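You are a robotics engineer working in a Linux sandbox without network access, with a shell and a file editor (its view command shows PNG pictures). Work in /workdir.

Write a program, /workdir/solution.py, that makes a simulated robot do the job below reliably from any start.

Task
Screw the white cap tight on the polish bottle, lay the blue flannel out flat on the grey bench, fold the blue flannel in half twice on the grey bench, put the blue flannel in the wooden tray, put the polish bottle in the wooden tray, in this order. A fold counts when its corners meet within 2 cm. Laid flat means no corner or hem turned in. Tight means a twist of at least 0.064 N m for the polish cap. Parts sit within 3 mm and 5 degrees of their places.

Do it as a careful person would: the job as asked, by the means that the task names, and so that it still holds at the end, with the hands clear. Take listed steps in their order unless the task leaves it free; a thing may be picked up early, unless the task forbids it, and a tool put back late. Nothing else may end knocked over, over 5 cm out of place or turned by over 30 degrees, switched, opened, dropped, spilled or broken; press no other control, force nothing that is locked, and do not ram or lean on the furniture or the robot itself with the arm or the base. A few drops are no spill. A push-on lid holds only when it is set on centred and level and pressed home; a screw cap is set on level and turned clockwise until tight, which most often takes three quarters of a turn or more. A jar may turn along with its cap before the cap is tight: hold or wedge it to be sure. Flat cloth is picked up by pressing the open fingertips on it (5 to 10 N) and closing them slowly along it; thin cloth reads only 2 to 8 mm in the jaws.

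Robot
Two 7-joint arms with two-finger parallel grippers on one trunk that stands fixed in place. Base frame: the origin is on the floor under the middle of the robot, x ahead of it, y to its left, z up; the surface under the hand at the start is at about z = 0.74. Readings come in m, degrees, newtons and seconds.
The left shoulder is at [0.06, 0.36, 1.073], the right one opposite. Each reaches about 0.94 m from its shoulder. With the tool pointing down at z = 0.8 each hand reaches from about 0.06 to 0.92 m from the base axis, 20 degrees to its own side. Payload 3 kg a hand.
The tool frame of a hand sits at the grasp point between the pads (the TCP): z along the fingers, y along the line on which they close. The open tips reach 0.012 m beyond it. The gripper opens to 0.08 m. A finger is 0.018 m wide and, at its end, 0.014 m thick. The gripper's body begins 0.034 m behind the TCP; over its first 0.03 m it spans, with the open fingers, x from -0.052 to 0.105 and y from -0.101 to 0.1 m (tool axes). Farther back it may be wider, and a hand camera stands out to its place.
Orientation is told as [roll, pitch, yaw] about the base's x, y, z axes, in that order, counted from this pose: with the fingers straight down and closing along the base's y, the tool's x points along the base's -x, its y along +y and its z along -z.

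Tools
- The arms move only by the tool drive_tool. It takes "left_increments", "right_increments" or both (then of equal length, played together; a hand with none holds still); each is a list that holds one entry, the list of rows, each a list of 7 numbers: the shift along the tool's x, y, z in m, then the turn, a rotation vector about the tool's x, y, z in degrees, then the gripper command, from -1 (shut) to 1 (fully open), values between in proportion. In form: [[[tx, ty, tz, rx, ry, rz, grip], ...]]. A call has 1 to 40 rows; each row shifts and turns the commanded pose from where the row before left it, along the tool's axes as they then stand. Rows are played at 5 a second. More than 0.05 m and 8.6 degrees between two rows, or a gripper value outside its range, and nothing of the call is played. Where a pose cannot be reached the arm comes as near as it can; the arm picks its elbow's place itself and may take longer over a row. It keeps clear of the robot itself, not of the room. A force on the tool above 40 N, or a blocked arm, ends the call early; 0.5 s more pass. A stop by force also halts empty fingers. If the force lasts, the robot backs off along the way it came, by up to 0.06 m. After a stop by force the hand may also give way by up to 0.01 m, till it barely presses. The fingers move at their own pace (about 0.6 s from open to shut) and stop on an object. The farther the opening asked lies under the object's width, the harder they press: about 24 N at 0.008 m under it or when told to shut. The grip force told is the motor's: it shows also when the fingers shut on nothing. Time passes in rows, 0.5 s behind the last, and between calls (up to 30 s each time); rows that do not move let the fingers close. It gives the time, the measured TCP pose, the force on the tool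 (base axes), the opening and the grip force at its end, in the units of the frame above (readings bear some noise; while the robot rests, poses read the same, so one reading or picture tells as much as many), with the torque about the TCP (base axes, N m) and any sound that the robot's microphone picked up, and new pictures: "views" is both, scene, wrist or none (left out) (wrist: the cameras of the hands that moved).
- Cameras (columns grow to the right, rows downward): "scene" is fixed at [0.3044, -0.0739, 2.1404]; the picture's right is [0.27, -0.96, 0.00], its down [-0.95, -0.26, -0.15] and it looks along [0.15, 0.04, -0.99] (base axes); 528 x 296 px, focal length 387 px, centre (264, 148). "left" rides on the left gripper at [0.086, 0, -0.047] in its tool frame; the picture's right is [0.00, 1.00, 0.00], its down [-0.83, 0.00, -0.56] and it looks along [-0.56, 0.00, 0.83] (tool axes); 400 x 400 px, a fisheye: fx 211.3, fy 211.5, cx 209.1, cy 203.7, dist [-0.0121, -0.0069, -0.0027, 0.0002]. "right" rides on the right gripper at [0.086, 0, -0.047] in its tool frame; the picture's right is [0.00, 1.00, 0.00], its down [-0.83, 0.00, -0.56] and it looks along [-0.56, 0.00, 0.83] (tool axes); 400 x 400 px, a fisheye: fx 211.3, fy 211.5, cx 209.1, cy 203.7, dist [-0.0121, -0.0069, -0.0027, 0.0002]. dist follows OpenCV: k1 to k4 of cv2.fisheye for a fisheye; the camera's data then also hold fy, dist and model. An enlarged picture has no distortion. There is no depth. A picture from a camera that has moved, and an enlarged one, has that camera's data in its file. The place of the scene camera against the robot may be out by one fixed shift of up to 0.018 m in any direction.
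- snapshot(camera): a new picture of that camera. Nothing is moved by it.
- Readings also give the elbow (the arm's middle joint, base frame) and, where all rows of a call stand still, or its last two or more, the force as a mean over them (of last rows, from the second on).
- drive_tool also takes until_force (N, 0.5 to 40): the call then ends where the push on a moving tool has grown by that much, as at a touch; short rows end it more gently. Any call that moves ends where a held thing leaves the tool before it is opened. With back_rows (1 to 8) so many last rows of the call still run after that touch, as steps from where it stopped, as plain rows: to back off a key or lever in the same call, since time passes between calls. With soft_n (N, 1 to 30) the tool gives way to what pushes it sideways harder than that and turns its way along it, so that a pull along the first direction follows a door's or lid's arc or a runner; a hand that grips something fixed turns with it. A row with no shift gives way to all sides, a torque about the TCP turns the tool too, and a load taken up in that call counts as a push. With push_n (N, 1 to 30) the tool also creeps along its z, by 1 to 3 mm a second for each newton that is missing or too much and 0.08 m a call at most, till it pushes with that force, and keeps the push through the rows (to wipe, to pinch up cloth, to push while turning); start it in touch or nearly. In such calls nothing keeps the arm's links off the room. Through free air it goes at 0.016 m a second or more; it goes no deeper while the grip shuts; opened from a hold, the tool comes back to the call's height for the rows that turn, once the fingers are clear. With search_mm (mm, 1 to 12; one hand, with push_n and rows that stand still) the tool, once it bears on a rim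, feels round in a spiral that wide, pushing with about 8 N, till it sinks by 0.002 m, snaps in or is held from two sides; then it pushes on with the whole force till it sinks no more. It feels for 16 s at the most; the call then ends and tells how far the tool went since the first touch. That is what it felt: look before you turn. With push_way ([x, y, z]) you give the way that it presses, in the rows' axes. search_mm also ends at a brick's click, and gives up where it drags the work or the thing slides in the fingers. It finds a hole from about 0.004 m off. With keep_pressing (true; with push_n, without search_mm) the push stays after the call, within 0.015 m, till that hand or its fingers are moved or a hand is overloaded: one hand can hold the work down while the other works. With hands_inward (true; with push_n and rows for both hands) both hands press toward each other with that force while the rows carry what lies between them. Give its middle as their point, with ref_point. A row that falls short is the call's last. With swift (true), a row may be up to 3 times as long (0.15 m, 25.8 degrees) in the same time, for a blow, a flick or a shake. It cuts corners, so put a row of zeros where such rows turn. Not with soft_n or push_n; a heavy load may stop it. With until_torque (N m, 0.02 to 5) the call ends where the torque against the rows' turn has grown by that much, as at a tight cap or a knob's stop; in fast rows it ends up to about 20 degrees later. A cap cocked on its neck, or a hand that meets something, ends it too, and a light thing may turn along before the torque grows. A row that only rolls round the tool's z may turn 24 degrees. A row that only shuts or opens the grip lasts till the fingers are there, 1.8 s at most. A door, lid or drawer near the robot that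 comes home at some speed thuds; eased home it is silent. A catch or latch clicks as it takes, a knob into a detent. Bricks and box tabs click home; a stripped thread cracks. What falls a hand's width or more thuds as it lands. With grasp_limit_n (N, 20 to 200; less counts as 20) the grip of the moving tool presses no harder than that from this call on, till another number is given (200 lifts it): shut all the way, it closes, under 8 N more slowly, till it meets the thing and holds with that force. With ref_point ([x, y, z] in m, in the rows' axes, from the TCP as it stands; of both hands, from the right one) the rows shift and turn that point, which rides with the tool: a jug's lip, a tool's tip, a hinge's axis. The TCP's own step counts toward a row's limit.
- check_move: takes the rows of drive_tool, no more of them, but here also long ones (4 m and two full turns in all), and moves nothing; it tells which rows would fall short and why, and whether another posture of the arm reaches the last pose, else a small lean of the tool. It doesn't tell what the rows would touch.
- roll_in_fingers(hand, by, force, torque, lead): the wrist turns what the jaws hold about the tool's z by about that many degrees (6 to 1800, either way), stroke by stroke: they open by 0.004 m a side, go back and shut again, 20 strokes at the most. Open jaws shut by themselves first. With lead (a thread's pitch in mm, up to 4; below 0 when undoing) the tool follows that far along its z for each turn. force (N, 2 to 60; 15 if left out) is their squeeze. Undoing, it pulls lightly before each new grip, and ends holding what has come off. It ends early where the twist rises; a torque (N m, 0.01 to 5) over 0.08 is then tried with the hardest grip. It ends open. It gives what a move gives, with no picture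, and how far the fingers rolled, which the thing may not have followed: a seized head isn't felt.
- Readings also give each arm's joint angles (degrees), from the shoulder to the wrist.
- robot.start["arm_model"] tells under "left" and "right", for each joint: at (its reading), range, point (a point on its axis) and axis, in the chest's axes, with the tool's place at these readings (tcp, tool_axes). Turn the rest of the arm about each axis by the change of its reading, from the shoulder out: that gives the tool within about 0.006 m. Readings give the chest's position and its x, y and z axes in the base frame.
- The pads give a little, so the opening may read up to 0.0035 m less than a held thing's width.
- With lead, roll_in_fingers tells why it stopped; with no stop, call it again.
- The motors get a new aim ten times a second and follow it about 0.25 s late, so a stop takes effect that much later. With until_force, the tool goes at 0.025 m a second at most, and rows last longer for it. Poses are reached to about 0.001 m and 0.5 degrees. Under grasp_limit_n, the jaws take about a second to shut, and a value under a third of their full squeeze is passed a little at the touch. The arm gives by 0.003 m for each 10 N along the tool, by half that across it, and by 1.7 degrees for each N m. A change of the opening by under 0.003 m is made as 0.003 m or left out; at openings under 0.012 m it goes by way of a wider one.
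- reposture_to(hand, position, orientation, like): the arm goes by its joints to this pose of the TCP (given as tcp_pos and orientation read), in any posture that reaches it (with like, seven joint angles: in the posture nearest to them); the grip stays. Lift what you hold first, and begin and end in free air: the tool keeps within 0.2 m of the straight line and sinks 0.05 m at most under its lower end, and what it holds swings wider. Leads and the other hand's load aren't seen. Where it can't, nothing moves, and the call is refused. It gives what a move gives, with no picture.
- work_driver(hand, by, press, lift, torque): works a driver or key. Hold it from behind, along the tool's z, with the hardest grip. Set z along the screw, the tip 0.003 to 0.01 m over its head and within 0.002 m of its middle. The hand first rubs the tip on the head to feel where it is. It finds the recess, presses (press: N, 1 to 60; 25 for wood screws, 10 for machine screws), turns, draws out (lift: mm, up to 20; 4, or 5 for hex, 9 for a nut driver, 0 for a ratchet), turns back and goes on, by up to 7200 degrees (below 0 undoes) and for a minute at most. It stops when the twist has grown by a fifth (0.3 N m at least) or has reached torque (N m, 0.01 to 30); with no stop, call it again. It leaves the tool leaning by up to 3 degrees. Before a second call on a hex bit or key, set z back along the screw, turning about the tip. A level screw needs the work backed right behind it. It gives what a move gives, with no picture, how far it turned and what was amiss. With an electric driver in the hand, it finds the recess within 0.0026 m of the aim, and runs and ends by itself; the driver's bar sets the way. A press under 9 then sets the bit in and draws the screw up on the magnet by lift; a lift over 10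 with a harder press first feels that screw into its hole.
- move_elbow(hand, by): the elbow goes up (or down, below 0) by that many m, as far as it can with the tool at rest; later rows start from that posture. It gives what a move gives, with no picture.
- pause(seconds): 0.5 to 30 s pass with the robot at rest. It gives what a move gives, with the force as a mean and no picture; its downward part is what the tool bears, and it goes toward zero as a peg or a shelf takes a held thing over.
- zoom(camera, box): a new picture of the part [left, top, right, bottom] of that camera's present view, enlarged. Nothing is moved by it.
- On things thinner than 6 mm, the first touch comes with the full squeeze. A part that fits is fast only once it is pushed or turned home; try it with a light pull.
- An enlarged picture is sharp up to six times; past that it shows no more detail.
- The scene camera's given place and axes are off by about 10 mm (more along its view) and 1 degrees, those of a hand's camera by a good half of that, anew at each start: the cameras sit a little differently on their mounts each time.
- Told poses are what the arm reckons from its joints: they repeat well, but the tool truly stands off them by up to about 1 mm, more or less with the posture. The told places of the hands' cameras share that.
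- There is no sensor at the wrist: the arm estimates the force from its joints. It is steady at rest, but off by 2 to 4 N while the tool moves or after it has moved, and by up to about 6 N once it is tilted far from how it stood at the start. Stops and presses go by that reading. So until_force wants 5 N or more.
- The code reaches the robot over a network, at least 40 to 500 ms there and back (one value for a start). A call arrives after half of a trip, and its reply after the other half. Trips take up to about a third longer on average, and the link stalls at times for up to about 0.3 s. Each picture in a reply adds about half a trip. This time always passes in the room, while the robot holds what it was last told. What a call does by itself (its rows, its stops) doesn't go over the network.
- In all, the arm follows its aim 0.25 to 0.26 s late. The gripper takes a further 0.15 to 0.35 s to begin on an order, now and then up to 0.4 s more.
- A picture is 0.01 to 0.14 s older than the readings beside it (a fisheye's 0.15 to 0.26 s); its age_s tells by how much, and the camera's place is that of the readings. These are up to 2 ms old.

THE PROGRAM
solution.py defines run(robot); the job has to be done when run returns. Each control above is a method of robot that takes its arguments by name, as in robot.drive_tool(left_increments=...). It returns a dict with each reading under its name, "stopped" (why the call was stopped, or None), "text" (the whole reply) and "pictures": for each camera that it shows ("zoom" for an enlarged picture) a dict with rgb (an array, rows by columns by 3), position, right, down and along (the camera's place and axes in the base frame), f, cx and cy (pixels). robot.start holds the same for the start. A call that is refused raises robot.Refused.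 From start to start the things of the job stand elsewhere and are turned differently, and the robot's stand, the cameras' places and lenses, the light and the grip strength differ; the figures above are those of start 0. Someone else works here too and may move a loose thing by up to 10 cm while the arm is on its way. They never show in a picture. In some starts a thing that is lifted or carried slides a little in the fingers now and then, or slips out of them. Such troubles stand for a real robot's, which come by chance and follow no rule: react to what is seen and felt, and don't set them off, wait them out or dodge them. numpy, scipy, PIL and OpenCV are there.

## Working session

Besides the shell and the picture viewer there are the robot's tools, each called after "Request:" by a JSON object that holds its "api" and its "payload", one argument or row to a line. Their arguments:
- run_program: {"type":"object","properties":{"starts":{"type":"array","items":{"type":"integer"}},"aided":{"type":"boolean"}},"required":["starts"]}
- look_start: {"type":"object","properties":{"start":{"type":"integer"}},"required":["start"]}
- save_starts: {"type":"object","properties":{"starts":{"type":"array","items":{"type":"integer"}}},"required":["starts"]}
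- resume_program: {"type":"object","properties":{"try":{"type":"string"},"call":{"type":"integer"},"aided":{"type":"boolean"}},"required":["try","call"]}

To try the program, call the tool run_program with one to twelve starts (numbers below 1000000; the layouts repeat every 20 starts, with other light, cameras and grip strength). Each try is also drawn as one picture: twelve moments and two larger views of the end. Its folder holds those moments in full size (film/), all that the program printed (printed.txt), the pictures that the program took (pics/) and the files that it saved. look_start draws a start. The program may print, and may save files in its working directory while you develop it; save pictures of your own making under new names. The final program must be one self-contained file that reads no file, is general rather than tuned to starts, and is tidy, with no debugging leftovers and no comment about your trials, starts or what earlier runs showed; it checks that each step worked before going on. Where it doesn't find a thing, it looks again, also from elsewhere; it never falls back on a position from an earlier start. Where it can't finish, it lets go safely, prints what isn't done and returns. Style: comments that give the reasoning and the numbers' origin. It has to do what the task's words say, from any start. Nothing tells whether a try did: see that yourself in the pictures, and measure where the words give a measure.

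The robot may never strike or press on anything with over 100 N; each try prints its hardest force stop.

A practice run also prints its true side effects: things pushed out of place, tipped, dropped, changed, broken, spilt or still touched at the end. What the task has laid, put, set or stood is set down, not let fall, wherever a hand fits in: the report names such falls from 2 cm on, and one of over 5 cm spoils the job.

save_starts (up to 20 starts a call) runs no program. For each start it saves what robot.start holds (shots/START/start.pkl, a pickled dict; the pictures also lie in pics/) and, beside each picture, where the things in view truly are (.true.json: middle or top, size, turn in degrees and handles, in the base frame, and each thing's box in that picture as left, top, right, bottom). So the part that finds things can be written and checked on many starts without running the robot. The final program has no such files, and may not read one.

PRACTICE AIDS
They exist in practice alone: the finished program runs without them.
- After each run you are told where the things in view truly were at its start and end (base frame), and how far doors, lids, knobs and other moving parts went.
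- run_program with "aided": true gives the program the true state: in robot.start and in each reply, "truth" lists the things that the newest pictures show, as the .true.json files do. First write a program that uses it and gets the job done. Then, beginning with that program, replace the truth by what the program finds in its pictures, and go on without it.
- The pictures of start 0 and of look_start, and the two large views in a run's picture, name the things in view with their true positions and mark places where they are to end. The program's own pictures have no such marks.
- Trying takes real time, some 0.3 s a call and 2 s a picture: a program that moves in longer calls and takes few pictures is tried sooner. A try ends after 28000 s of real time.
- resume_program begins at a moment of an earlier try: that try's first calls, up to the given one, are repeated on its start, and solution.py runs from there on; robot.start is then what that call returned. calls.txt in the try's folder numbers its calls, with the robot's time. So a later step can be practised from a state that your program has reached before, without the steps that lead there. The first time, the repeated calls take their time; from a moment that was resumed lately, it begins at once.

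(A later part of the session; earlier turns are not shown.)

```bash
cd /workdir; cat src/b_vision.py
```

```text
# ---------------------------------------------------------------- cameras

def project(picture, points):
    ray = np.asarray(points, float) - picture["position"]
    x, y, z = ray @ picture["right"], ray @ picture["down"], ray @ picture["along"]
    if picture.get("model") == "fisheye":
        radius = np.hypot(x, y) + 1e-12
        angle = np.arctan2(radius, z)
        scale = angle * np.polyval([*picture["dist"][::-1], 1], angle ** 2) / radius
    else:
        scale = 1 / np.maximum(z, 1e-6)
    return np.stack([picture["cx"] + picture["f"] * x * scale,
                     picture["cy"] + picture.get("fy", picture["f"]) * y * scale], -1)


def remounted(picture, error):
    """The picture with its camera shifted and turned by the mount's error, given in tool axes."""
    axes, change = picture["tool"], error - picture.get("error", 0)
    turn = Rotation.from_rotvec(axes @ change[3:]).as_matrix()
    return dict(picture, error=error, position=picture["position"] + axes @ change[:3],
                **{name: turn @ picture[name] for name in ("right", "down", "along")})


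def find_pads(pictures, tcp):
    """The last picture, a point on each open pad, and the pixels at which these show.

    The pads are the only thing that is dark in pictures from different places. The point is where
    a pad's end meets its innermost bulge, at (0.0065, +-0.0368, 0.011) in the tool frame."""
    axes = pictures[-1]["tool"]
    grey = np.max([p["rgb"].mean(2) / np.median(p["rgb"][100:300, 100:300]) for p in pictures], 0)
    grey = cv2.GaussianBlur(grey, (0, 0), 0.7)
    seen = []
    for side in (-1, 1):
        corner = project(pictures[-1], tcp + axes @ [0, side * 0.043, 0.003]).astype(int) - 45
        patch = cv2.resize(grey[corner[1]:corner[1] + 90, corner[0]:corner[0] + 90], None,
                           fx=4, fy=4, interpolation=cv2.INTER_CUBIC)
        dark = patch < 0.52 * np.percentile(patch, 4) + 0.48 * np.median(patch)
        dark = cv2.morphologyEx(dark.astype("u1"), cv2.MORPH_OPEN, disc(25))
        _, labels, stats, middles = cv2.connectedComponentsWithStats(dark)
        weight = stats[1:, cv2.CC_STAT_AREA] / (1 + ((middles[1:] - 180) ** 2).sum(1) / 100 ** 2)
        if len(weight) == 0:
            return None
        rows, columns = np.nonzero(labels == 1 + np.argmax(weight))
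        if not 8000 < len(rows) < 30000:        # a pad covers about 28 x 42 px, here 4 times enlarged
            return None
        end = np.percentile(rows, 2)
        bulge = np.percentile(columns[rows < end + 104], 50 - 48 * side)
        seen.append(corner + (np.array([bulge, end]) + 0.5) / 4 - 0.5)
    marks = tcp + np.array([[0.0065, -0.0368, 0.011], [0.0065, 0.0368, 0.011]]) @ axes.T
    return pictures[-1], marks, np.array(seen)


def fit_mount(pads, views=()):
    """The mount's error that best explains where the pads show and, in `views`, the same points
    on the bench as (picture, places). Returns it with the points' true places and the misfit."""
    spread = np.repeat([0.005, 0.009], 3)       # of the mounts: half the scene camera's, in m and radians
    known = [(pads[0], pads[1], pads[2])] if pads else []
    shown = [(picture, project(picture, on_bench(places))) for picture, places in views]

    def misfit(x):
        off = [(project(remounted(p, x[:6]), marks) - seen) / 0.7 for p, marks, seen in known]
        off += [(project(remounted(p, x[:6]), on_bench(x[6:])) - seen) / 0.4 for p, seen in shown]
        return np.concatenate([x[:6] / spread] + [part.ravel() for part in off])

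    fit = least_squares(misfit, np.append(np.zeros(6), views[0][1] if views else []), x_scale=0.005)
    return fit.x[:6], fit.x[6:].reshape(-1, 2), fit.cost


def on_bench(places, z=BENCH + 0.002):
    places = np.reshape(places, (-1, 2))
    return np.c_[places, np.full(len(places), z)]


def disc(size):
    return cv2.getStructuringElement(cv2.MORPH_ELLIPSE, (size, size))


class Plan:
    """A picture redrawn as seen from straight above, true to scale at one height."""

    def __init__(self, pictures, middle, half, z=BENCH + 0.002, grain=0.001, below=0.25):
        self.grain, self.z = grain, z
        self.origin = np.asarray(middle, float)[:2] - half
        size = np.round(2 * np.broadcast_to(half, 2) / grain).astype(int)
        self.xy = self.place(np.stack(np.meshgrid(np.arange(size[0]), np.arange(size[1])), -1))
        points = np.dstack([self.xy, np.full(self.xy.shape[:2], z)])
        self.rgb = np.zeros((size[1], size[0], 3), "f4")
        self.seen = np.zeros((size[1], size[0]), bool)
        for picture in pictures:
            pixel = project(picture, points).astype("f4")
            height, width = picture["rgb"].shape[:2]
            inside = (pixel > 1).all(-1) & (pixel < [width - 2, height - 2]).all(-1)
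            inside &= open_view(picture, points, below)
            rgb = cv2.remap(picture["rgb"], pixel[..., 0], pixel[..., 1], cv2.INTER_CUBIC)
            self.rgb[inside] = rgb[inside]
            self.seen |= inside

    def place(self, pixel):
        return self.origin + (np.asarray(pixel) + 0.5) * self.grain

    def tint(self, white):
        """Logarithms of red and of blue over green, less those of the grey bench."""
        return tints(cv2.GaussianBlur(self.rgb, (0, 0), 0.8)) - white

    def outlines(self, mask):
        """The outlines of a mask's blobs in the base frame, the largest first."""
        found = cv2.findContours(mask.astype("u1"), cv2.RETR_EXTERNAL, cv2.CHAIN_APPROX_NONE)[0]
        return [self.place(c[:, 0]) for c in sorted(found, key=cv2.contourArea, reverse=True)]


def open_view(picture, points, below=0.25):
    """Which points lie within the lens's circle and short of the fingers, whose tips show
    14 degrees (a slope of 0.25) below its axis."""
    ray = points - picture["position"]
    along = ray @ picture["along"]
    return (along > 0.59 * np.linalg.norm(ray, axis=-1)) & (ray @ picture["down"] < below * along)


def tints(rgb):
    level = np.log(np.asarray(rgb, "f4") + 8)
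    return level[..., [0, 2]] - level[..., [1]]


def area(outline):
    return cv2.contourArea(np.asarray(outline, "f4"))


# ---------------------------------------------------------------- the flannel in pictures

def blue_mask(plan, white):
    """The flannel is 0.75 bluer than red, so its edge lies at half that; the sheen on its
    ridges brings it down to 0.2. Teal things are no bluer than they are green."""
    tint = plan.tint(white)
    blueness = (tint[..., 1] - tint[..., 0]) * (plan.seen & (tint[..., 1] > 0.04))
    sheen = cv2.erode((blueness > 0.18).astype("u1"), disc(5))
    return cv2.morphologyEx((blueness > 0.38) | sheen, cv2.MORPH_CLOSE, disc(3))


def flannel_outline(plan, white):
    """The outline of the largest blue patch, a point each millimetre, counter-clockwise."""
    found = plan.outlines(blue_mask(plan, white))
    if not found or area(found[0]) < 0.02 ** 2:
        return None
    line = gaussian_filter1d(found[0], 1.0, axis=0, mode="wrap")
    if cv2.contourArea(line.astype("f4"), True) < 0:
        line = line[::-1]
    line = np.vstack([line, line[:1]])
    length = np.append(0, np.cumsum(np.linalg.norm(np.diff(line, axis=0), axis=1)))
    steps = np.arange(0, length[-1], 0.001)
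    return np.stack([np.interp(steps, length, line[:, k]) for k in (0, 1)], 1)


BLUNT = 3.0      # the flaw from which a bend no longer passes for a corner


class Corner:
    """A corner of an outline: tip, way (unit bisector, inward), angle, index on the outline,
    and flaw: about 1 or less for a cut corner lying flat, more for the rounded bend of a fold."""

    def __init__(self, outline, index):
        hems, bend = [], 0
        for side in (-1, 1):
            hem = outline[(index + side * np.arange(4, 25)) % len(outline)]
            middle = hem.mean(0)
            along, across = np.linalg.svd(hem - middle)[2]
            hems.append((middle, along * np.sign(along @ (middle - outline[index]))))
            bend = max(bend, np.abs((hem - middle) @ across).max())
        (a, along_a), (b, along_b) = hems
        self.tip = a + along_a * np.linalg.lstsq(np.c_[along_a, -along_b], b - a, rcond=None)[0][0]
        self.way = unit(along_a + along_b)
        self.angle = np.degrees(np.arccos(np.clip(along_a @ along_b, -1, 1)))
        self.index = index
        blunt = np.linalg.norm(outline - self.tip, axis=1).min()
        self.flaw = abs(self.angle - 90) / 25 + bend / 0.001 + max(0, blunt - 0.002) / 0.002


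def inner_angles(outline, arm):
    """The angle at each point of an outline, between the points `arm` millimetres to either side."""
    back, ahead = np.roll(outline, arm, 0) - outline, np.roll(outline, -arm, 0) - outline
    cross = ahead[:, 0] * back[:, 1] - ahead[:, 1] * back[:, 0]
    return np.degrees(np.arctan2(cross, (back * ahead).sum(1))) % 360


def corners_of(outline, arm=12, widest=135):
    """Where the outline bends outward by more than 45 degrees within `arm` millimetres."""
    angle = inner_angles(outline, arm)
    sharpest = np.min([np.roll(angle, k) for k in range(-arm, arm + 1)], 0)
    return [Corner(outline, i) for i in np.nonzero((angle < widest) & (angle == sharpest))[0]]


def holds_on(outline, point):
    """The places to pinch: corners, blunt bends, under which a corner is often tucked, and
    the place nearest to a point."""
    found = [c for c in corners_of(outline) if c.flaw < BLUNT]
    nearest = np.linalg.norm(outline - point, axis=1).argmin()
    for bend in corners_of(outline, 40) + [Corner(outline, nearest)]:
        tip = outline[bend.index]
        if all(np.linalg.norm(c.tip - tip) > 0.035 for c in found):
            bend.tip, bend.flaw = tip, BLUNT
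            bend.way = leftward(unit(outline[(bend.index + 25) % len(outline)] - outline[bend.index - 25]))
            found.append(bend)
    return found


class Sheet:
    """Straight lines through the four sides of an outline. Their `corners` come in the order
    near left, near right, far right, far left; `gaps` tells how far the cloth stays off each,
    `points` its angle there, and `dent` how far it strays from the lines elsewhere."""

    def __init__(self, outline):
        box = cv2.boxPoints(cv2.minAreaRect(outline.astype("f4"))).astype(float)
        box = box[np.argsort([(bearing(p - box.mean(0)) - 90) % 360 for p in box])]
        sides = np.roll(box, -1, 0) - box
        depths = np.array([(outline - a) @ leftward(unit(side)) for a, side in zip(box, sides)])
        normals, offsets = [], []
        for k, (a, side) in enumerate(zip(box, sides)):
            hem = outline[(depths.argmin(0) == k) & (np.abs((outline - a) @ side / (side @ side) - 0.5) < 0.38)]
            line = [*unit(side), *a]
            if len(hem) > 20:
                line = cv2.fitLine((1000 * hem).astype("f4"), cv2.DIST_HUBER, 0, 0.01, 0.01).ravel() / [1, 1, 1000, 1000]
            normals.append(leftward(line[:2]))
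            offsets.append(normals[-1] @ line[2:])
        normals, offsets = np.array(normals), np.array(offsets)
        self.place(np.array([np.linalg.lstsq(normals[[k - 1, k]], offsets[[k - 1, k]], rcond=None)[0]
                             for k in range(4)]))
        to_corners = np.linalg.norm(outline[:, None] - self.corners, axis=-1)
        self.gaps = to_corners.min(0)
        self.points = np.array([inner_angles(outline, 7)[near].min() for near in (to_corners < self.gaps + 0.002).T])
        self.dent = np.abs(outline @ normals.T - offsets).min(1)[to_corners.min(1) > 0.05].max(initial=0)
        self.outline = outline

    def place(self, corners):
        self.corners, self.middle = corners, corners.mean(0)
        lengthwise = (corners[2] + corners[3] - corners[0] - corners[1]) / 2
        self.ahead, self.length = unit(lengthwise), np.linalg.norm(lengthwise)
        self.left = leftward(self.ahead)
        self.width = (corners[0] + corners[3] - corners[1] - corners[2]) @ self.left / 2


def edge_along(outline, point, way):
    """Where the outline is met on going from `point` along `way`, over a fingertip's width."""
    ahead, aside = ((outline - point) @ np.c_[way, leftward(way)]).T
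    met = ahead[(np.abs(aside) < 0.008) & (ahead > 0)]
    if len(met) == 0:
        raise Failed("an edge of the flannel is not to be seen")
    return point + way * np.median(met[met < met.min() + 0.015])


def twill(plan, way):
    """How plainly ribs show that cross `way` and stand 0.01 m apart, as those of the weave do."""
    level = np.log(plan.rgb.sum(2).clip(0) + 8)
    away = plan.xy - plan.xy.mean((0, 1))
    weight = np.exp(-(away ** 2).sum(2) / 0.04 ** 2) * plan.seen
    ribs = (level - cv2.GaussianBlur(level, (0, 0), 6)) * np.exp(2j * np.pi * away @ way / 0.01)
    return abs(np.sum(ribs * weight)) / (weight.sum() + 1)


# ---------------------------------------------------------------- the hard things in pictures

TRAY = np.array([0.32, 0.235])      # outside; its rim is 0.025 high and 0.005 thick
RIM, FLOOR = BENCH + 0.025, BENCH + 0.005
CAP_RADIUS, CAP_HEIGHT = 0.0125, 0.017
NECK = BENCH + 0.1055               # the white insert in the bottle's mouth, 0.0165 across
CAPPED = BENCH + 0.108              # the top of the cap once it is screwed down
BOTTLE_RADIUS = 0.021


def grey_mask(plan, white):
    """The bare bench: no tint, and neither much darker nor much lighter than most of it."""
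    level = cv2.GaussianBlur(plan.rgb.mean(2), (0, 0), 0.8)
    plain = plan.seen & (np.abs(plan.tint(white)).max(2) < 0.07)
    usual = np.percentile(level[plain], 60) if plain.any() else 1
    return plain & (level > 0.55 * usual) & (level < 1.35 * usual)


def front_edge(picture, white):
    """The x of the bench's front edge, where the largest grey patch ends toward the robot.
    About 0.007 m of that patch is the slab's front face."""
    plan = Plan([picture], (0.42, picture["position"][1]), (0.27, 0.2), z=BENCH, grain=0.002)
    grey = cv2.morphologyEx(grey_mask(plan, white).astype("u1"), cv2.MORPH_OPEN, disc(9))
    _, labels, stats, _ = cv2.connectedComponentsWithStats(grey)
    bench = labels == 1 + np.argmax(stats[1:, cv2.CC_STAT_AREA])
    return 0.007 + plan.origin[0] + plan.grain * np.median(bench.argmax(1)[bench.any(1)])


class Tray:
    """`along` points down its length, away from the robot, and `across` to its left."""

    def __init__(self, middle, yaw):
        self.middle, self.along, self.across = np.array(middle), heading(yaw), heading(yaw + 90)
        self.right = self.at(0, -TRAY[1] / 2)[1] - TRAY[0] / 2 * abs(self.along[1])

    def at(self, along, across):
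        return self.middle + along * self.along + across * self.across

    def local(self, points):
        return (np.asarray(points) - self.middle) @ np.c_[self.along, self.across]

    def outside(self, points):
        return (np.abs(self.local(points)) - TRAY / 2).max(-1)


def find_tray(picture, white):
    """Fits the tray's outline to a dark brown patch: red 0.37 over green, where the light
    wood of the next bench has 0.17. The flannel may lie in it."""
    plan = Plan([picture], (0.7, picture["position"][1]), (0.38, 0.5), z=RIM, grain=0.002)
    tint = plan.tint(white)
    brown = plan.seen & (tint[..., 0] > 0.24) & (tint[..., 1] < -0.1)
    inner = cv2.erode(plan.seen.astype("u1"), disc(7))
    for outline in plan.outlines(cv2.morphologyEx(brown.astype("u1"), cv2.MORPH_CLOSE, disc(3)))[:3]:
        column, row = ((outline - plan.origin) / plan.grain).astype(int).T
        edge = outline[inner[row, column] > 0]
        middle, _, yaw = cv2.minAreaRect(outline.astype("f4"))
        if len(edge) < 150:
            continue
        fit = least_squares(lambda p: Tray(p[:2], p[2]).outside(edge) + 0.001, [*middle, (yaw + 45) % 90 - 45],
                            loss="cauchy", f_scale=0.004, x_scale=[0.01, 0.01, 3])
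        tray = Tray(fit.x[:2], fit.x[2])
        on_rim = tray.local(edge[np.abs(fit.fun) < 0.008])
        if len(on_rim) > 0.5 * len(edge) and np.all(np.ptp(on_rim, axis=0) > (0.1, 0.21)):
            return tray
    return None


def white_discs(picture, white, middle, half, z, radius):
    """Middles of white discs of this radius at this height, the clearest first. A third of
    the rim may be faint, since a cap's white wall adjoins its top on the camera's side."""
    plan = Plan([picture], middle, half, z, 0.0005 if half < 0.08 else 0.001, below=0.42)
    level = cv2.GaussianBlur(np.log(np.maximum(plan.rgb[..., 2], 0) + 8), (0, 0), 0.7)
    ways = heading(np.arange(0, 360, 15)).T

    def ring(image, size):
        return np.array([cv2.warpAffine(image, np.c_[np.eye(2), -way * size / plan.grain], image.shape[::-1])
                         for way in ways])

    score = np.sort(ring(level, radius - 0.003) - ring(level, radius + 0.003), 0)[8]
    plain = (plan.seen & (np.abs(plan.tint(white)).max(2) < 0.12)).astype("f4")
    score *= (ring(plain, radius / 2).mean(0) > 0.8) & (ring(plan.seen.astype("f4"), radius + 0.004).min(0) > 0.9)
    steps = ring(level, radius - 0.001) - ring(level, radius + 0.001)
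    near = int(0.007 / plan.grain)
    peaks = np.argwhere((score > 0.1) & (score == cv2.dilate(score, disc(3 * near | 1))))
    found = []
    for row, column in sorted(peaks, key=lambda p: -score[tuple(p)]):
        part = np.s_[row - near:row + near + 1, column - near:column + near + 1]
        free = ways @ unit(plan.xy[row, column] - picture["position"][:2]) > -0.3
        fit = np.tanh(steps[free][(np.s_[:], *part)] / 0.3).mean(0)
        weight = np.maximum(fit - 0.85 * fit.max(), 1e-6)
        found.append(np.average(plan.xy[part].reshape(-1, 2), 0, weight.ravel()))
    return found


def colours_round(picture, xy, radius, z):
    ring = on_bench(xy + radius * heading(np.arange(0, 360, 15)).T, z)
    pixel = project(picture, ring).astype("f4")[None]
    return cv2.remap(picture["rgb"], pixel[..., 0], pixel[..., 1], cv2.INTER_LINEAR)[0]


def amber(tint):
    """The bottle is 1.0 redder than blue; the tray has 0.6."""
    return (tint[..., 0] - tint[..., 1] > 0.72) & (tint[..., 1] < -0.25)


def find_bottles(picture, white, middle, half, capped, floor=BENCH):
    """The bottle is a white top over an amber shoulder."""
    z, radius = (CAPPED, CAP_RADIUS) if capped else (NECK, 0.0082)
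    for xy in white_discs(picture, white, middle, half, z + floor - BENCH, radius):
        if amber(tints(colours_round(picture, xy, 0.017, floor + 0.075)) - white).mean() > 0.5:
            yield xy


class Cap:
    """A spot that may be the cap. Seen from straight above it is `upright` if it is a full disc.
    On its side it is a block, 0.017 m long in the direction `axis`; open end up it is hollow."""

    def __init__(self, outline, plan, lighter, brown):
        box = cv2.boxPoints(cv2.minAreaRect(1000 * outline.astype("f4"))).astype(float) / 1000
        short, long = sorted(np.diff(box[:3], axis=0), key=np.linalg.norm)
        self.xy, self.sides = box.mean(0), np.linalg.norm([short, long], axis=1)
        away = np.linalg.norm(plan.xy - self.xy, axis=-1)
        middle, rim = np.median(lighter[away < 0.005]), np.percentile(lighter[abs(away - 0.011) < 0.0015], 60)
        hollow = middle < 0.7 * rim
        self.axis = None if hollow or self.sides[0] > max(0.0205, 0.86 * self.sides[1]) else bearing(short)
        self.upright = not hollow and self.axis is None
        # The cap is 1.5 times as light as the bench and lies apart; the bottle's white top has amber by it.
        round_it = plan.seen & (abs(away - 0.025) < 0.007)
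        self.likely = ((rim > 1.03 if hollow else middle > 1.4) and brown[away < 0.025].mean() < 0.04
                       and np.sum(abs(lighter[round_it] - 0.9) < 0.3) > 0.7 * round_it.sum())


def find_caps(picture, white, middle, half):
    """Untinted spots of the cap's size: light ones, and dark ones for its inside."""
    plan = Plan([picture], middle, half, BENCH + CAP_HEIGHT)
    if not plan.seen.any():
        return
    blue = np.where(plan.seen, plan.rgb[..., 2], np.median(plan.rgb[plan.seen, 2])).clip(0, 255).astype("u1")
    lighter = (cv2.GaussianBlur(blue, (0, 0), 0.8) + 8.0) / (cv2.medianBlur(blue, 61) + 8.0)
    tint = plan.tint(white)
    plain = plan.seen & (np.abs(tint).max(2) < 0.15)
    for mask in (lighter > 1.25, lighter < 0.75):
        for outline in plan.outlines(cv2.morphologyEx((plain & mask).astype("u1"), cv2.MORPH_CLOSE, disc(3))):
            if 0.012 ** 2 < area(cv2.convexHull(outline.astype("f4"))) < 0.033 ** 2:
                cap = Cap(outline, plan, lighter, plan.seen & amber(tint))
                if cap.likely and 0.013 < cap.sides[0] and cap.sides[1] < 0.04:
                    yield cap
```

```bash
cd /workdir; cat src/c_eyes.py src/e_bottle.py src/f_job.py
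```

```text
# ---------------------------------------------------------------- looking

SURVEY = 1.115          # TCP height from which a hand's camera takes in the whole flannel
HOVER = 0.86            # TCP height for a last look at a corner; the heap is up to 0.08 high


class Eyes:
    def __init__(self, arms):
        self.arms = arms
        self.error = {h: np.zeros(6) for h in HANDS}
        self.pads, self.white = dict.fromkeys(HANDS), {}

    def corrected(self, hand, picture):
        return remounted(dict(picture, tool=tool_axes(self.arms.pose[hand])), self.error[hand])

    def picture(self, hand):
        """The picture that came with the last move, or a new one."""
        reply = self.arms.reply
        if hand not in reply.get("pictures", {}):
            reply = self.arms.robot.snapshot(camera=hand)
        return self.corrected(hand, reply["pictures"][hand])

    def enlarged(self, hand, picture, middle, radius, z=BENCH):
        ring = [[*(np.asarray(middle)[:2] + radius * heading(a)), z] for a in range(0, 360, 30)]
        pixels = project(picture, ring)
        size = int(np.clip(np.ptp(pixels, axis=0).max(), 66, 300))
        left, top = np.clip((pixels.min(0) + pixels.max(0) - size) / 2, 0, 400 - size).astype(int).tolist()
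        reply = self.arms.robot.zoom(camera=hand, box=[left, top, left + size, top + size])
        return self.corrected(hand, reply["pictures"]["zoom"])

    def calibrate(self):
        """Finds each camera's true place and the bench's colour in it. Returns the last pictures."""
        taken = {h: [] for h in HANDS}
        # low enough for the pads to stand against the bench, and turned so that the background changes
        for x, y, z, yaw in [(0.44, 0.27, 0.97, 0), (0.40, 0.20, 0.95, -10), (0.42, 0.22, 0.95, 25),
                             (0.60, 0.30, 0.96, 35), (0.56, 0.20, 0.97, 5), (0.44, 0.20, 1.10, 0),
                             (0.62, 0.22, 0.95, 20), (0.38, 0.30, 0.95, 45), (0.44, 0.20, 1.10, 0)]:
            self.arms.must({h: [(pose((x, SIDE[h] * y - 0.05), z, -SIDE[h] * yaw), 0.08)] for h in HANDS},
                           look=True)
            for hand in HANDS:
                taken[hand].append(self.picture(hand))
                pads = z > 1 and not self.pads[hand] and find_pads(taken[hand], self.arms.pose[hand][:3])
                if pads:
                    error, _, misfit = fit_mount(pads)
                    if misfit < 11:
                        self.pads[hand], self.error[hand] = pads, error
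            if all(self.pads.values()):
                break
        pictures = {h: self.picture(h) for h in HANDS}
        for hand in HANDS:
            plan = Plan([pictures[hand]], (0.65, -0.15), (0.2, 0.35), grain=0.003)
            tint = plan.tint(0)[plan.seen]
            white = np.median(tint, 0)
            for width in (0.25, 0.15, 0.08):
                white = np.median(tint[np.abs(tint - white).max(1) < width], 0)
            self.white[hand] = white
        return pictures

    def survey(self, hand, middle, radius, yaw=None, aside=0.0, height=SURVEY):
        """Takes the hand's camera over a place. Returns its picture."""
        arms = self.arms
        arms.park(OTHER[hand])
        yaw = arms.pose[hand][3] if yaw is None else yaw
        while not yaw_fits(hand, middle, yaw, 30):
            yaw -= np.sign(yaw - bearing(outward(hand, middle))) * 10
        # the camera rides 0.086 m behind the TCP and sees 20 degrees behind itself
        behind = max(min(0.06, radius), radius - 0.35 * (height - BENCH))
        goal = pose(middle + heading(yaw) * (0.086 - behind) + heading(yaw + 90) * aside, height, yaw)
        goal[0] = max(goal[0], 0.32)        # clear of the trunk
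        while not in_reach(hand, goal):
            goal = moved(goal, 0.01 * outward(hand, goal) * (-1 if stretch(hand, goal) > 0.4 else 1))
        for _ in range(3):
            there = arms.go({hand: [moved(arms.pose[hand], z=max(CLEAR, arms.pose[hand][2])), goal]}, turn=8.4, look=True)
            arms.unwind(hand)
            if there:
                return self.picture(hand)
        raise Blocked("the camera cannot be taken there")


class Site:
    """The bench's `front` edge and the tray. The flannel is worked on to the right of y = `left`."""

    def __init__(self, eyes):
        self.eyes = eyes
        self.pictures = eyes.calibrate()
        self.front = np.mean([front_edge(self.pictures[h], eyes.white[h]) for h in HANDS])
        trays = [find_tray(self.pictures[h], eyes.white[h]) for h in HANDS]
        self.tray = next(filter(None, trays), Tray((self.front + 0.3, 0), 0))
        self.look_at_tray()

    def look_at_tray(self):
        for shift in ((0, 0), (-0.05, 0.15), (-0.05, -0.15), (0, 0.3)):
            middle = self.tray.middle + shift
            hand = handier(middle)
            tray = find_tray(self.eyes.survey(hand, middle, 0.2, 0), self.eyes.white[hand])
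            if tray:
                self.tray, self.left = tray, tray.right - 0.02
                return
        raise Failed("the tray is not to be seen")


# ---------------------------------------------------------------- the bottle

CAP_GRIP = 0.015                # TCP over the ground for taking the cap: the tips stay 0.003 m off it
SEATED = NECK + 0.005           # TCP height when the cap so held sits on the thread; it screws down 0.005 m
BODY_GRIP = 0.079               # TCP over the bottle's foot: the pads under its shoulder, the palm over its cap
EYE = 0.045                     # TCP over the cap and over the neck for a last look: the same, so errors cancel


class Bottle:
    def __init__(self, arms, eyes, site, flannel):
        self.arms, self.eyes, self.site, self.flannel = arms, eyes, site, flannel
        self.xy = self.cap = self.lie = None
        self.capped, self.pushes = False, 0
        self.mistaken = []      # spots that looked like the cap from afar, but not from close by
        for hand, picture in site.pictures.items():
            view = picture, eyes.white[hand], np.array([site.front + 0.14, site.tray.middle[1]]), 0.33
            self.xy = self.bottle_in(*view) if self.xy is None else self.xy
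            self.cap = self.cap_in(*view) if self.cap is None else self.cap

    def ground(self, xy):
        return FLOOR if self.site.tray.outside(xy) < 0 else BENCH

    # Each finder takes a picture and the square to search in it, and returns a place or None.

    def bottle_in(self, picture, white, middle, half):
        return next((xy for capped in (self.capped, not self.capped)
                     for xy in find_bottles(picture, white, middle, half, capped, self.ground(middle))), None)

    def cap_in(self, picture, white, middle, half):
        """Also notes how the cap lies."""
        caps = [cap for cap in find_caps(picture, white, middle, half) if cap.xy[0] > self.site.front
                and all(np.linalg.norm(cap.xy - xy) > 0.02 for xy in self.mistaken)]
        self.lie = min(caps, key=lambda cap: abs(cap.sides[1] - 2 * CAP_RADIUS), default=None)
        return self.lie and self.lie.xy

    def cap_top_in(self, picture, white, middle, _):
        tops = white_discs(picture, white, middle, 0.03, self.ground(middle) + CAP_HEIGHT, CAP_RADIUS)
        return tops[0] if tops else None

    def search(self, finder, guess):
        """Looks from above where a thing was last, then all along the bench's front and into the tray."""
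        site = self.site
        places = [np.array([site.front + x, site.tray.middle[1] + y])
                  for x, y in ((0.12, 0), (0.12, -0.2), (0.12, 0.2), (0.12, -0.4), (0.36, 0), (0.36, -0.3))]
        if guess is not None:
            places = [guess] + sorted(places, key=lambda xy: np.linalg.norm(xy - guess))
        for xy in places:
            hand = handier(xy)
            picture = self.eyes.survey(hand, xy, 0.12, 0, height=1.04)
            found = finder(picture, self.eyes.white[hand], xy, 0.2)
            keep('search', picture, self.eyes.white[hand], xy, found)  # DEV
            if found is not None:
                return found
        return None

    def look_down(self, hand, finder, xy, yaw):
        """A thing's place as seen from straight above it, or None."""
        for _ in range(3):
            picture = self.eyes.survey(hand, xy, 0, yaw, height=0.93)
            seen = finder(picture, self.eyes.white[hand], xy, 0.075)
            keep('down', picture, self.eyes.white[hand], xy, seen, finder.__name__)  # DEV
            if seen is None or np.linalg.norm(seen - xy) < 0.015:
                break
            xy = seen
        return seen

    def home_in(self, hand, finder, q):
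        """Brings the hand to pose q and then right over the thing that it sees there, which may
        have been moved meanwhile. Returns the thing's place, or None."""
        arms = self.arms
        arms.must({hand: [moved(arms.pose[hand], z=max(CLEAR, arms.pose[hand][2])), moved(q, z=max(CLEAR, q[2]))]}, turn=8.4)
        for _ in range(4):
            arms.must({hand: [q]}, look=True, **({"until_force": 8} if q[2] < CLEAR else {}))
            picture, white = self.eyes.picture(hand), self.eyes.white[hand]
            xy = finder(picture, white, q[:2], 0.06)
            keep('home', picture, white, q, xy, finder.__name__)  # DEV
            if xy is None or np.linalg.norm(xy - q[:2]) < 0.005:
                return xy
            q = moved(q, xy - q[:2])
        return None

    def look_at(self, hand):
        seen = self.look_down(hand, self.bottle_in, self.xy, bearing(outward(hand, self.xy)))
        if seen is None:
            raise Failed("the bottle is not where it was")
        self.xy = seen

    def locate(self):
        self.xy = self.search(self.bottle_in, self.xy)
        if self.xy is None:
            raise Failed("the bottle is not to be seen")

    def release(self, hand, opening):
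        """Takes the load off, since the arm would spring down by as much as it gives, and opens."""
        arms = self.arms
        push = max(0, arms.reply[hand + "_contact_force"][2])
        arms.go({hand: [moved(arms.pose[hand], up=0.0003 * push), None]})
        arms.go({hand: [(None, opening)]})

    def check_width(self, hand, width):
        if not -0.0035 < self.arms.width[hand] - width < 0.002:
            raise Failed("the jaws do not hold what they should")

    def free_yaw(self, hand, xy):
        """The yaw at which the gripper keeps off the bottle and its fingers off the tray's rim."""
        def cost(yaw):
            ahead, aside = (self.xy - xy) @ np.c_[heading(yaw), heading(yaw + 90)]
            body = min(max(abs(ahead) - 0.035, abs(aside) - 0.1), max(abs(ahead + 0.03) - 0.08, abs(aside) - 0.035))
            rim = np.abs(self.site.tray.outside(xy + np.outer([-0.03, 0.03], heading(yaw + 90)))).min()
            return max(0, 0.045 - body) + max(0, 0.018 - rim) + abs(yaw - straight) * 1e-5

        straight = bearing(outward(hand, xy))
        return min((straight + off for off in range(-180, 181, 10) if yaw_fits(hand, xy, straight + off)), key=cost)

    def find_cap(self):
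        """Looks straight down on the cap. Returns the hand that does so."""
        self.mistaken = []
        for _ in range(7):
            if self.cap is not None:
                hand = handier(self.cap, self.xy)
                seen = self.look_down(hand, self.cap_in, self.cap, self.free_yaw(hand, self.cap))
                if seen is not None:
                    self.cap = seen
                    return hand
                self.mistaken.append(self.cap)
            self.cap = self.search(self.cap_in, self.xy if self.cap is None else self.cap)
            if self.cap is None and self.pushes < 2:
                self.pushes, self.mistaken = self.pushes + 1, []
                self.flannel.push_aside()
            elif self.cap is None:
                break
        self.capped = True      # the bottle is the one place left to try
        raise Failed("the cap is not to be seen")

    def grip_cap(self, hand, q):
        arms = self.arms
        arms.must({hand: [moved(q, up=0.025)]})
        arms.must({hand: [q]}, step=0.005, until_force=6)
        arms.must({hand: [(None, 0.0)]})

    def put_cap(self, hand, lean):
        """Sets the cap down in the tray, where it cannot roll off and the hand has room to lean."""
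        arms, tray = self.arms, self.site.tray
        self.cap = tray.at(-0.045, 0)
        q = pose(self.cap, FLOOR + 0.017 + lean * 0.00008, bearing(tray.along) - 180 * SIDE[hand], lean * tray.along)
        arms.must({hand: [moved(arms.pose[hand], z=CLEAR), moved(q, z=CLEAR, lean=(0, 0)), moved(q, up=0.02)]}, turn=8.4)
        arms.go({hand: [q]}, step=0.004, until_force=6)
        arms.must({hand: [(None, arms.width[hand] + 0.01)] * 4})
        arms.must({hand: [moved(q, up=0.04), moved(q, z=CLEAR, lean=(0, 0))]}, turn=8.4)

    def tip_over(self, hand):
        """Tips a cap that lies on its side or open end up onto its next face, which takes up to 62
        degrees. The gripper's body lets the hand lean 22 toward its camera and 50 away from it."""
        arms, tray, axis = self.arms, self.site.tray, self.lie.axis
        q = pose(self.cap, self.ground(self.cap) + CAP_GRIP, self.free_yaw(hand, self.cap))
        if np.linalg.norm(self.cap - tray.at(-0.045, 0)) < 0.05:
            back = bearing(tray.along) - 180 * SIDE[hand]
            yaw = back if axis is None else back + wrap(2 * (axis - back)) / 2
            yaw = yaw if yaw_fits(hand, q, yaw) else yaw + 180 * SIDE[hand]
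            q = moved(q, up=0.002, yaw=yaw, lean=22 * heading(yaw))
        arms.must({hand: [(moved(q, z=CLEAR), 0.046)]}, turn=8.4)
        self.grip_cap(hand, q)
        if arms.width[hand] < CAP_HEIGHT - 0.004:
            raise Failed("the cap is not in the jaws")
        self.put_cap(hand, 50)
        things('tipped')  # DEV

    def take_cap(self):
        """Returns the hand that holds it, open end down."""
        arms = self.arms
        for _ in range(8):
            hand = self.find_cap()
            print('# lie', _r(1000 * self.lie.sides, 1), self.lie.upright, self.lie.axis, TRUTH.get('polish cap'))  # DEV
            if np.linalg.norm(self.cap - self.xy) < 0.085:      # the gripper's body would meet the bottle
                self.move(max((self.before_tray(y) for y in (-0.08, 0.085)), key=lambda xy: np.linalg.norm(xy - self.cap)))
            elif self.lie.upright:
                break
            else:
                self.tip_over(hand)
        else:
            raise Failed("the cap does not stand upright")
        yaw, ground = self.free_yaw(hand, self.cap), self.ground(self.cap)
        arms.must({hand: [(None, 0.046)]})
        xy = self.home_in(hand, self.cap_top_in, pose(self.cap, ground + CAP_HEIGHT + EYE, yaw))
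        if xy is None:
            raise Failed("the cap is not where it was")
        self.grip_cap(hand, pose(xy, ground + CAP_GRIP, yaw))
        self.check_width(hand, 2 * CAP_RADIUS)
        arms.must({hand: [pose(xy, NECK + EYE, yaw)]}, step=0.03)
        self.cap = xy
        return hand

    def set_cap(self, hand):
        """The cap clears the neck by 0.001 m; where it bears on the rim, it is tried farther and
        farther aside, on a lattice whose points leave no more than that between them."""
        arms = self.arms
        # the wrist stays as it was over the cap, so that the arm's own errors cancel too
        twist = arms.pose[hand][3] - bearing(outward(hand, self.cap))
        lattice = sorted(((i + j % 2 / 2, 0.87 * j) for i in range(-2, 3) for j in range(-2, 3)),
                         key=lambda p: np.hypot(p[0], 1.1 * p[1]))[:19]
        for _ in range(3):
            yaw = bearing(outward(hand, self.xy)) + twist
            xy = self.home_in(hand, self.bottle_in, pose(self.xy, NECK + EYE, yaw))
            self.check_width(hand, 2 * CAP_RADIUS)
            if xy is None:
                xy = self.bottle_in(self.eyes.survey(hand, self.xy, 0.12, height=1.04), self.eyes.white[hand], self.xy, 0.2)
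                self.xy = self.xy if xy is None else xy
                continue
            for ahead, aside in 0.0018 * np.array(lattice):
                self.xy = xy + ahead * heading(yaw) + aside * heading(yaw + 90)
                q = pose(self.xy, SEATED + 0.013, yaw)
                arms.must({hand: [moved(arms.pose[hand], z=max(q[2], arms.pose[hand][2])), moved(q, up=0.002), q]}, step=0.01)
                touched = not arms.go({hand: [moved(q, up=-0.019)]}, step=0.002, until_force=5)
                things('set')  # DEV
                self.check_width(hand, 2 * CAP_RADIUS)
                if not touched:
                    break
                if arms.pose[hand][2] < SEATED + 0.003:
                    self.capped = True
                    return
            arms.must({hand: [moved(arms.pose[hand], z=NECK + EYE)]})
        self.put_cap(hand, 0)
        raise Failed("the cap does not go on the bottle's neck")

    def turn_cap(self, hand):
        """Turns the cap clockwise while pressing the bottle onto the bench. It takes a turn and a half
        to its stop; then the bottle turns along, against a friction of 26 N x 0.3 x 0.014 m = 0.11 N m."""
        arms = self.arms
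        yaw = bearing(outward(hand, self.xy)) + 150 - 45 * SIDE[hand]       # from here the wrist has 290 degrees
        strokes = [(12, 290), (12, 270), (20, 150), (26, 45)]
        if arms.opening[hand] == 0:
            strokes.insert(0, (12, np.clip(arms.pose[hand][3] - yaw + 290, 8, 120)))
        for push, angle in strokes:
            if arms.opening[hand] > 0:
                arms.must({hand: [pose(self.xy, max(arms.pose[hand][2], SEATED - 0.002), arms.pose[hand][3])]})
                arms.must({hand: [moved(arms.pose[hand], yaw=yaw)]}, turn=20)
                arms.must({hand: [pose(self.xy, SEATED - 0.003, yaw), (None, 0.0)]})
            self.check_width(hand, 2 * CAP_RADIUS)
            here = arms.pose[hand]
            arms.must({hand: [None] * int(push / 4) + [moved(here, yaw=here[3] - angle)]},
                      turn=min(20, angle / 8), push_n=push)
            things('turned')  # DEV
            self.xy = arms.pose[hand][:2]
            self.release(hand, 0.04)

    def cap_height(self, hand):
        """Feels how far the top stands over that of a cap that is screwed down; a bare neck gives -0.005."""
        arms = self.arms
        self.look_at(hand)
        q = pose(self.xy, CAPPED + TIPS + 0.015, arms.pose[hand][3])
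        arms.must({hand: [(moved(q, up=0.02), 0.0), q, None]})
        arms.go({hand: [moved(q, up=-0.025)]}, step=0.002, until_force=5)
        height = arms.pose[hand][2] - TIPS - CAPPED
        print('# cap height', height)  # DEV
        arms.must({hand: [q, (None, 0.04)]})
        return height

    def let_go(self):
        """Sets down what a hand still holds, and lifts both hands clear."""
        arms = self.arms
        for hand in HANDS:
            if arms.opening[hand] < 0.002 and arms.width[hand] > 0.01:
                arms.go({hand: [moved(arms.pose[hand], z=BENCH + CAP_GRIP)]}, until_force=5)
                self.release(hand, min(0.08, arms.width[hand] + 0.02))
            if arms.pose[hand][2] < CLEAR:
                arms.go({hand: [moved(arms.pose[hand], z=CLEAR + 0.02)]})

    def close(self):
        """Screws the cap on tight."""
        lost = self.xy is None
        for _ in range(10):
            try:
                if lost:
                    self.locate()
                if self.capped:
                    hand = handier(self.xy)
                    self.capped = self.cap_height(hand) > -0.0025
                if not self.capped:
                    hand = self.take_cap()
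                    self.set_cap(hand)
                self.turn_cap(hand)
                if abs(self.cap_height(hand)) < 0.0017:
                    return
            except Failed as trouble:
                print('# trouble', trouble); things('trouble')  # DEV
                self.let_go()
                lost = True
        raise Failed("the cap is not screwed on")

    def carry(self, hand, spot):
        arms = self.arms
        # it is taken with the lean that the far end of its way needs, so that it stays upright
        far = max(self.xy, spot, key=lambda xy: np.linalg.norm(xy - SHOULDER[hand][:2]))
        q = reaching(hand, pose(far, BENCH + BODY_GRIP, bearing(outward(hand, far))), 25)
        if q is None:
            raise Failed("the bottle's place is out of reach")
        start, end = (moved(q, xy - far, z=self.ground(xy) + BODY_GRIP) for xy in (self.xy, spot))
        arms.must({hand: [(moved(start, z=CAPPED + EYE), 0.07), moved(start, z=CAPPED + 0.03)]})
        arms.must({hand: [start]}, until_force=6)
        arms.must({hand: [(None, 0.0)]})
        self.check_width(hand, 2 * BOTTLE_RADIUS)
        over = RIM + BODY_GRIP + 0.017
        arms.must({hand: [moved(start, z=over), moved(end, z=over), moved(end, up=0.02)]}, step=0.02)
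        self.xy = spot
        arms.go({hand: [moved(end, up=-0.008)]}, step=0.003, until_force=5)
        self.release(hand, 0.07)
        things('moved')  # DEV

    def move(self, spot):
        """Stands the bottle on a spot."""
        for _ in range(6):
            try:
                hand = handier(self.xy, spot)
                self.look_at(hand)
                if np.linalg.norm(self.xy - spot) < 0.012:
                    return
                self.carry(hand, spot)
            except Failed as trouble:
                print('# trouble', trouble); things('trouble')  # DEV
                self.let_go()
                self.locate()
        raise Failed("the bottle could not be moved")

    def before_tray(self, across):
        """A spot on the free strip between the tray and the bench's edge."""
        near = self.site.tray.at(-TRAY[0] / 2, across)
        return np.array([(self.site.front + near[0]) / 2, near[1]])

    def stand_aside(self):
        """The left gripper needs 0.19 m beside the flannel."""
        if self.xy[1] < self.site.left + 0.19:
            self.move(np.maximum(self.before_tray(0.085), (0, self.site.left + 0.22)))

    def into_tray(self, outline):
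        """Stands it between the flannel, whose outline is given, and the tray's far end."""
        self.site.look_at_tray()
        tray = self.site.tray
        last = TRAY[0] / 2 - 0.005 - BOTTLE_RADIUS
        first = min(last, tray.local(outline)[:, 0].max() + BOTTLE_RADIUS)
        self.move(tray.at(min(first + 0.025, (first + last) / 2), 0.05))


# ---------------------------------------------------------------- the job

def run(robot):
    arms = Arms(robot)
    eyes = Eyes(arms)
    undone = ["screw the cap on", "lay the flannel flat", "fold the flannel twice",
              "put the flannel in the tray", "put the bottle in the tray"]
    try:
        site = Site(eyes)
        print('cal', {h: _r(1000 * e, 1) for h, e in eyes.error.items()}, eyes.white, 'site', site.front, site.left, _r(site.tray.middle), bearing(site.tray.along))  # DEV
        flannel = Flannel(arms, eyes, site)
        bottle = Bottle(arms, eyes, site, flannel)
        bottle.close()
        undone.pop(0)
        bottle.stand_aside()
        sheet = flannel.spread_and_fold()
        del undone[:2]
        outline = flannel.into_tray(sheet)
        undone.pop(0)
        bottle.into_tray(outline)
        undone.pop(0)
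    except Failed as trouble:
        print("FAILED", trouble)
    for hand in HANDS:
        arms.go({hand: [(moved(arms.pose[hand], z=max(arms.pose[hand][2], 0.95)), 0.08)]})
    if undone:
        print("Not done:", "; ".join(undone))
```

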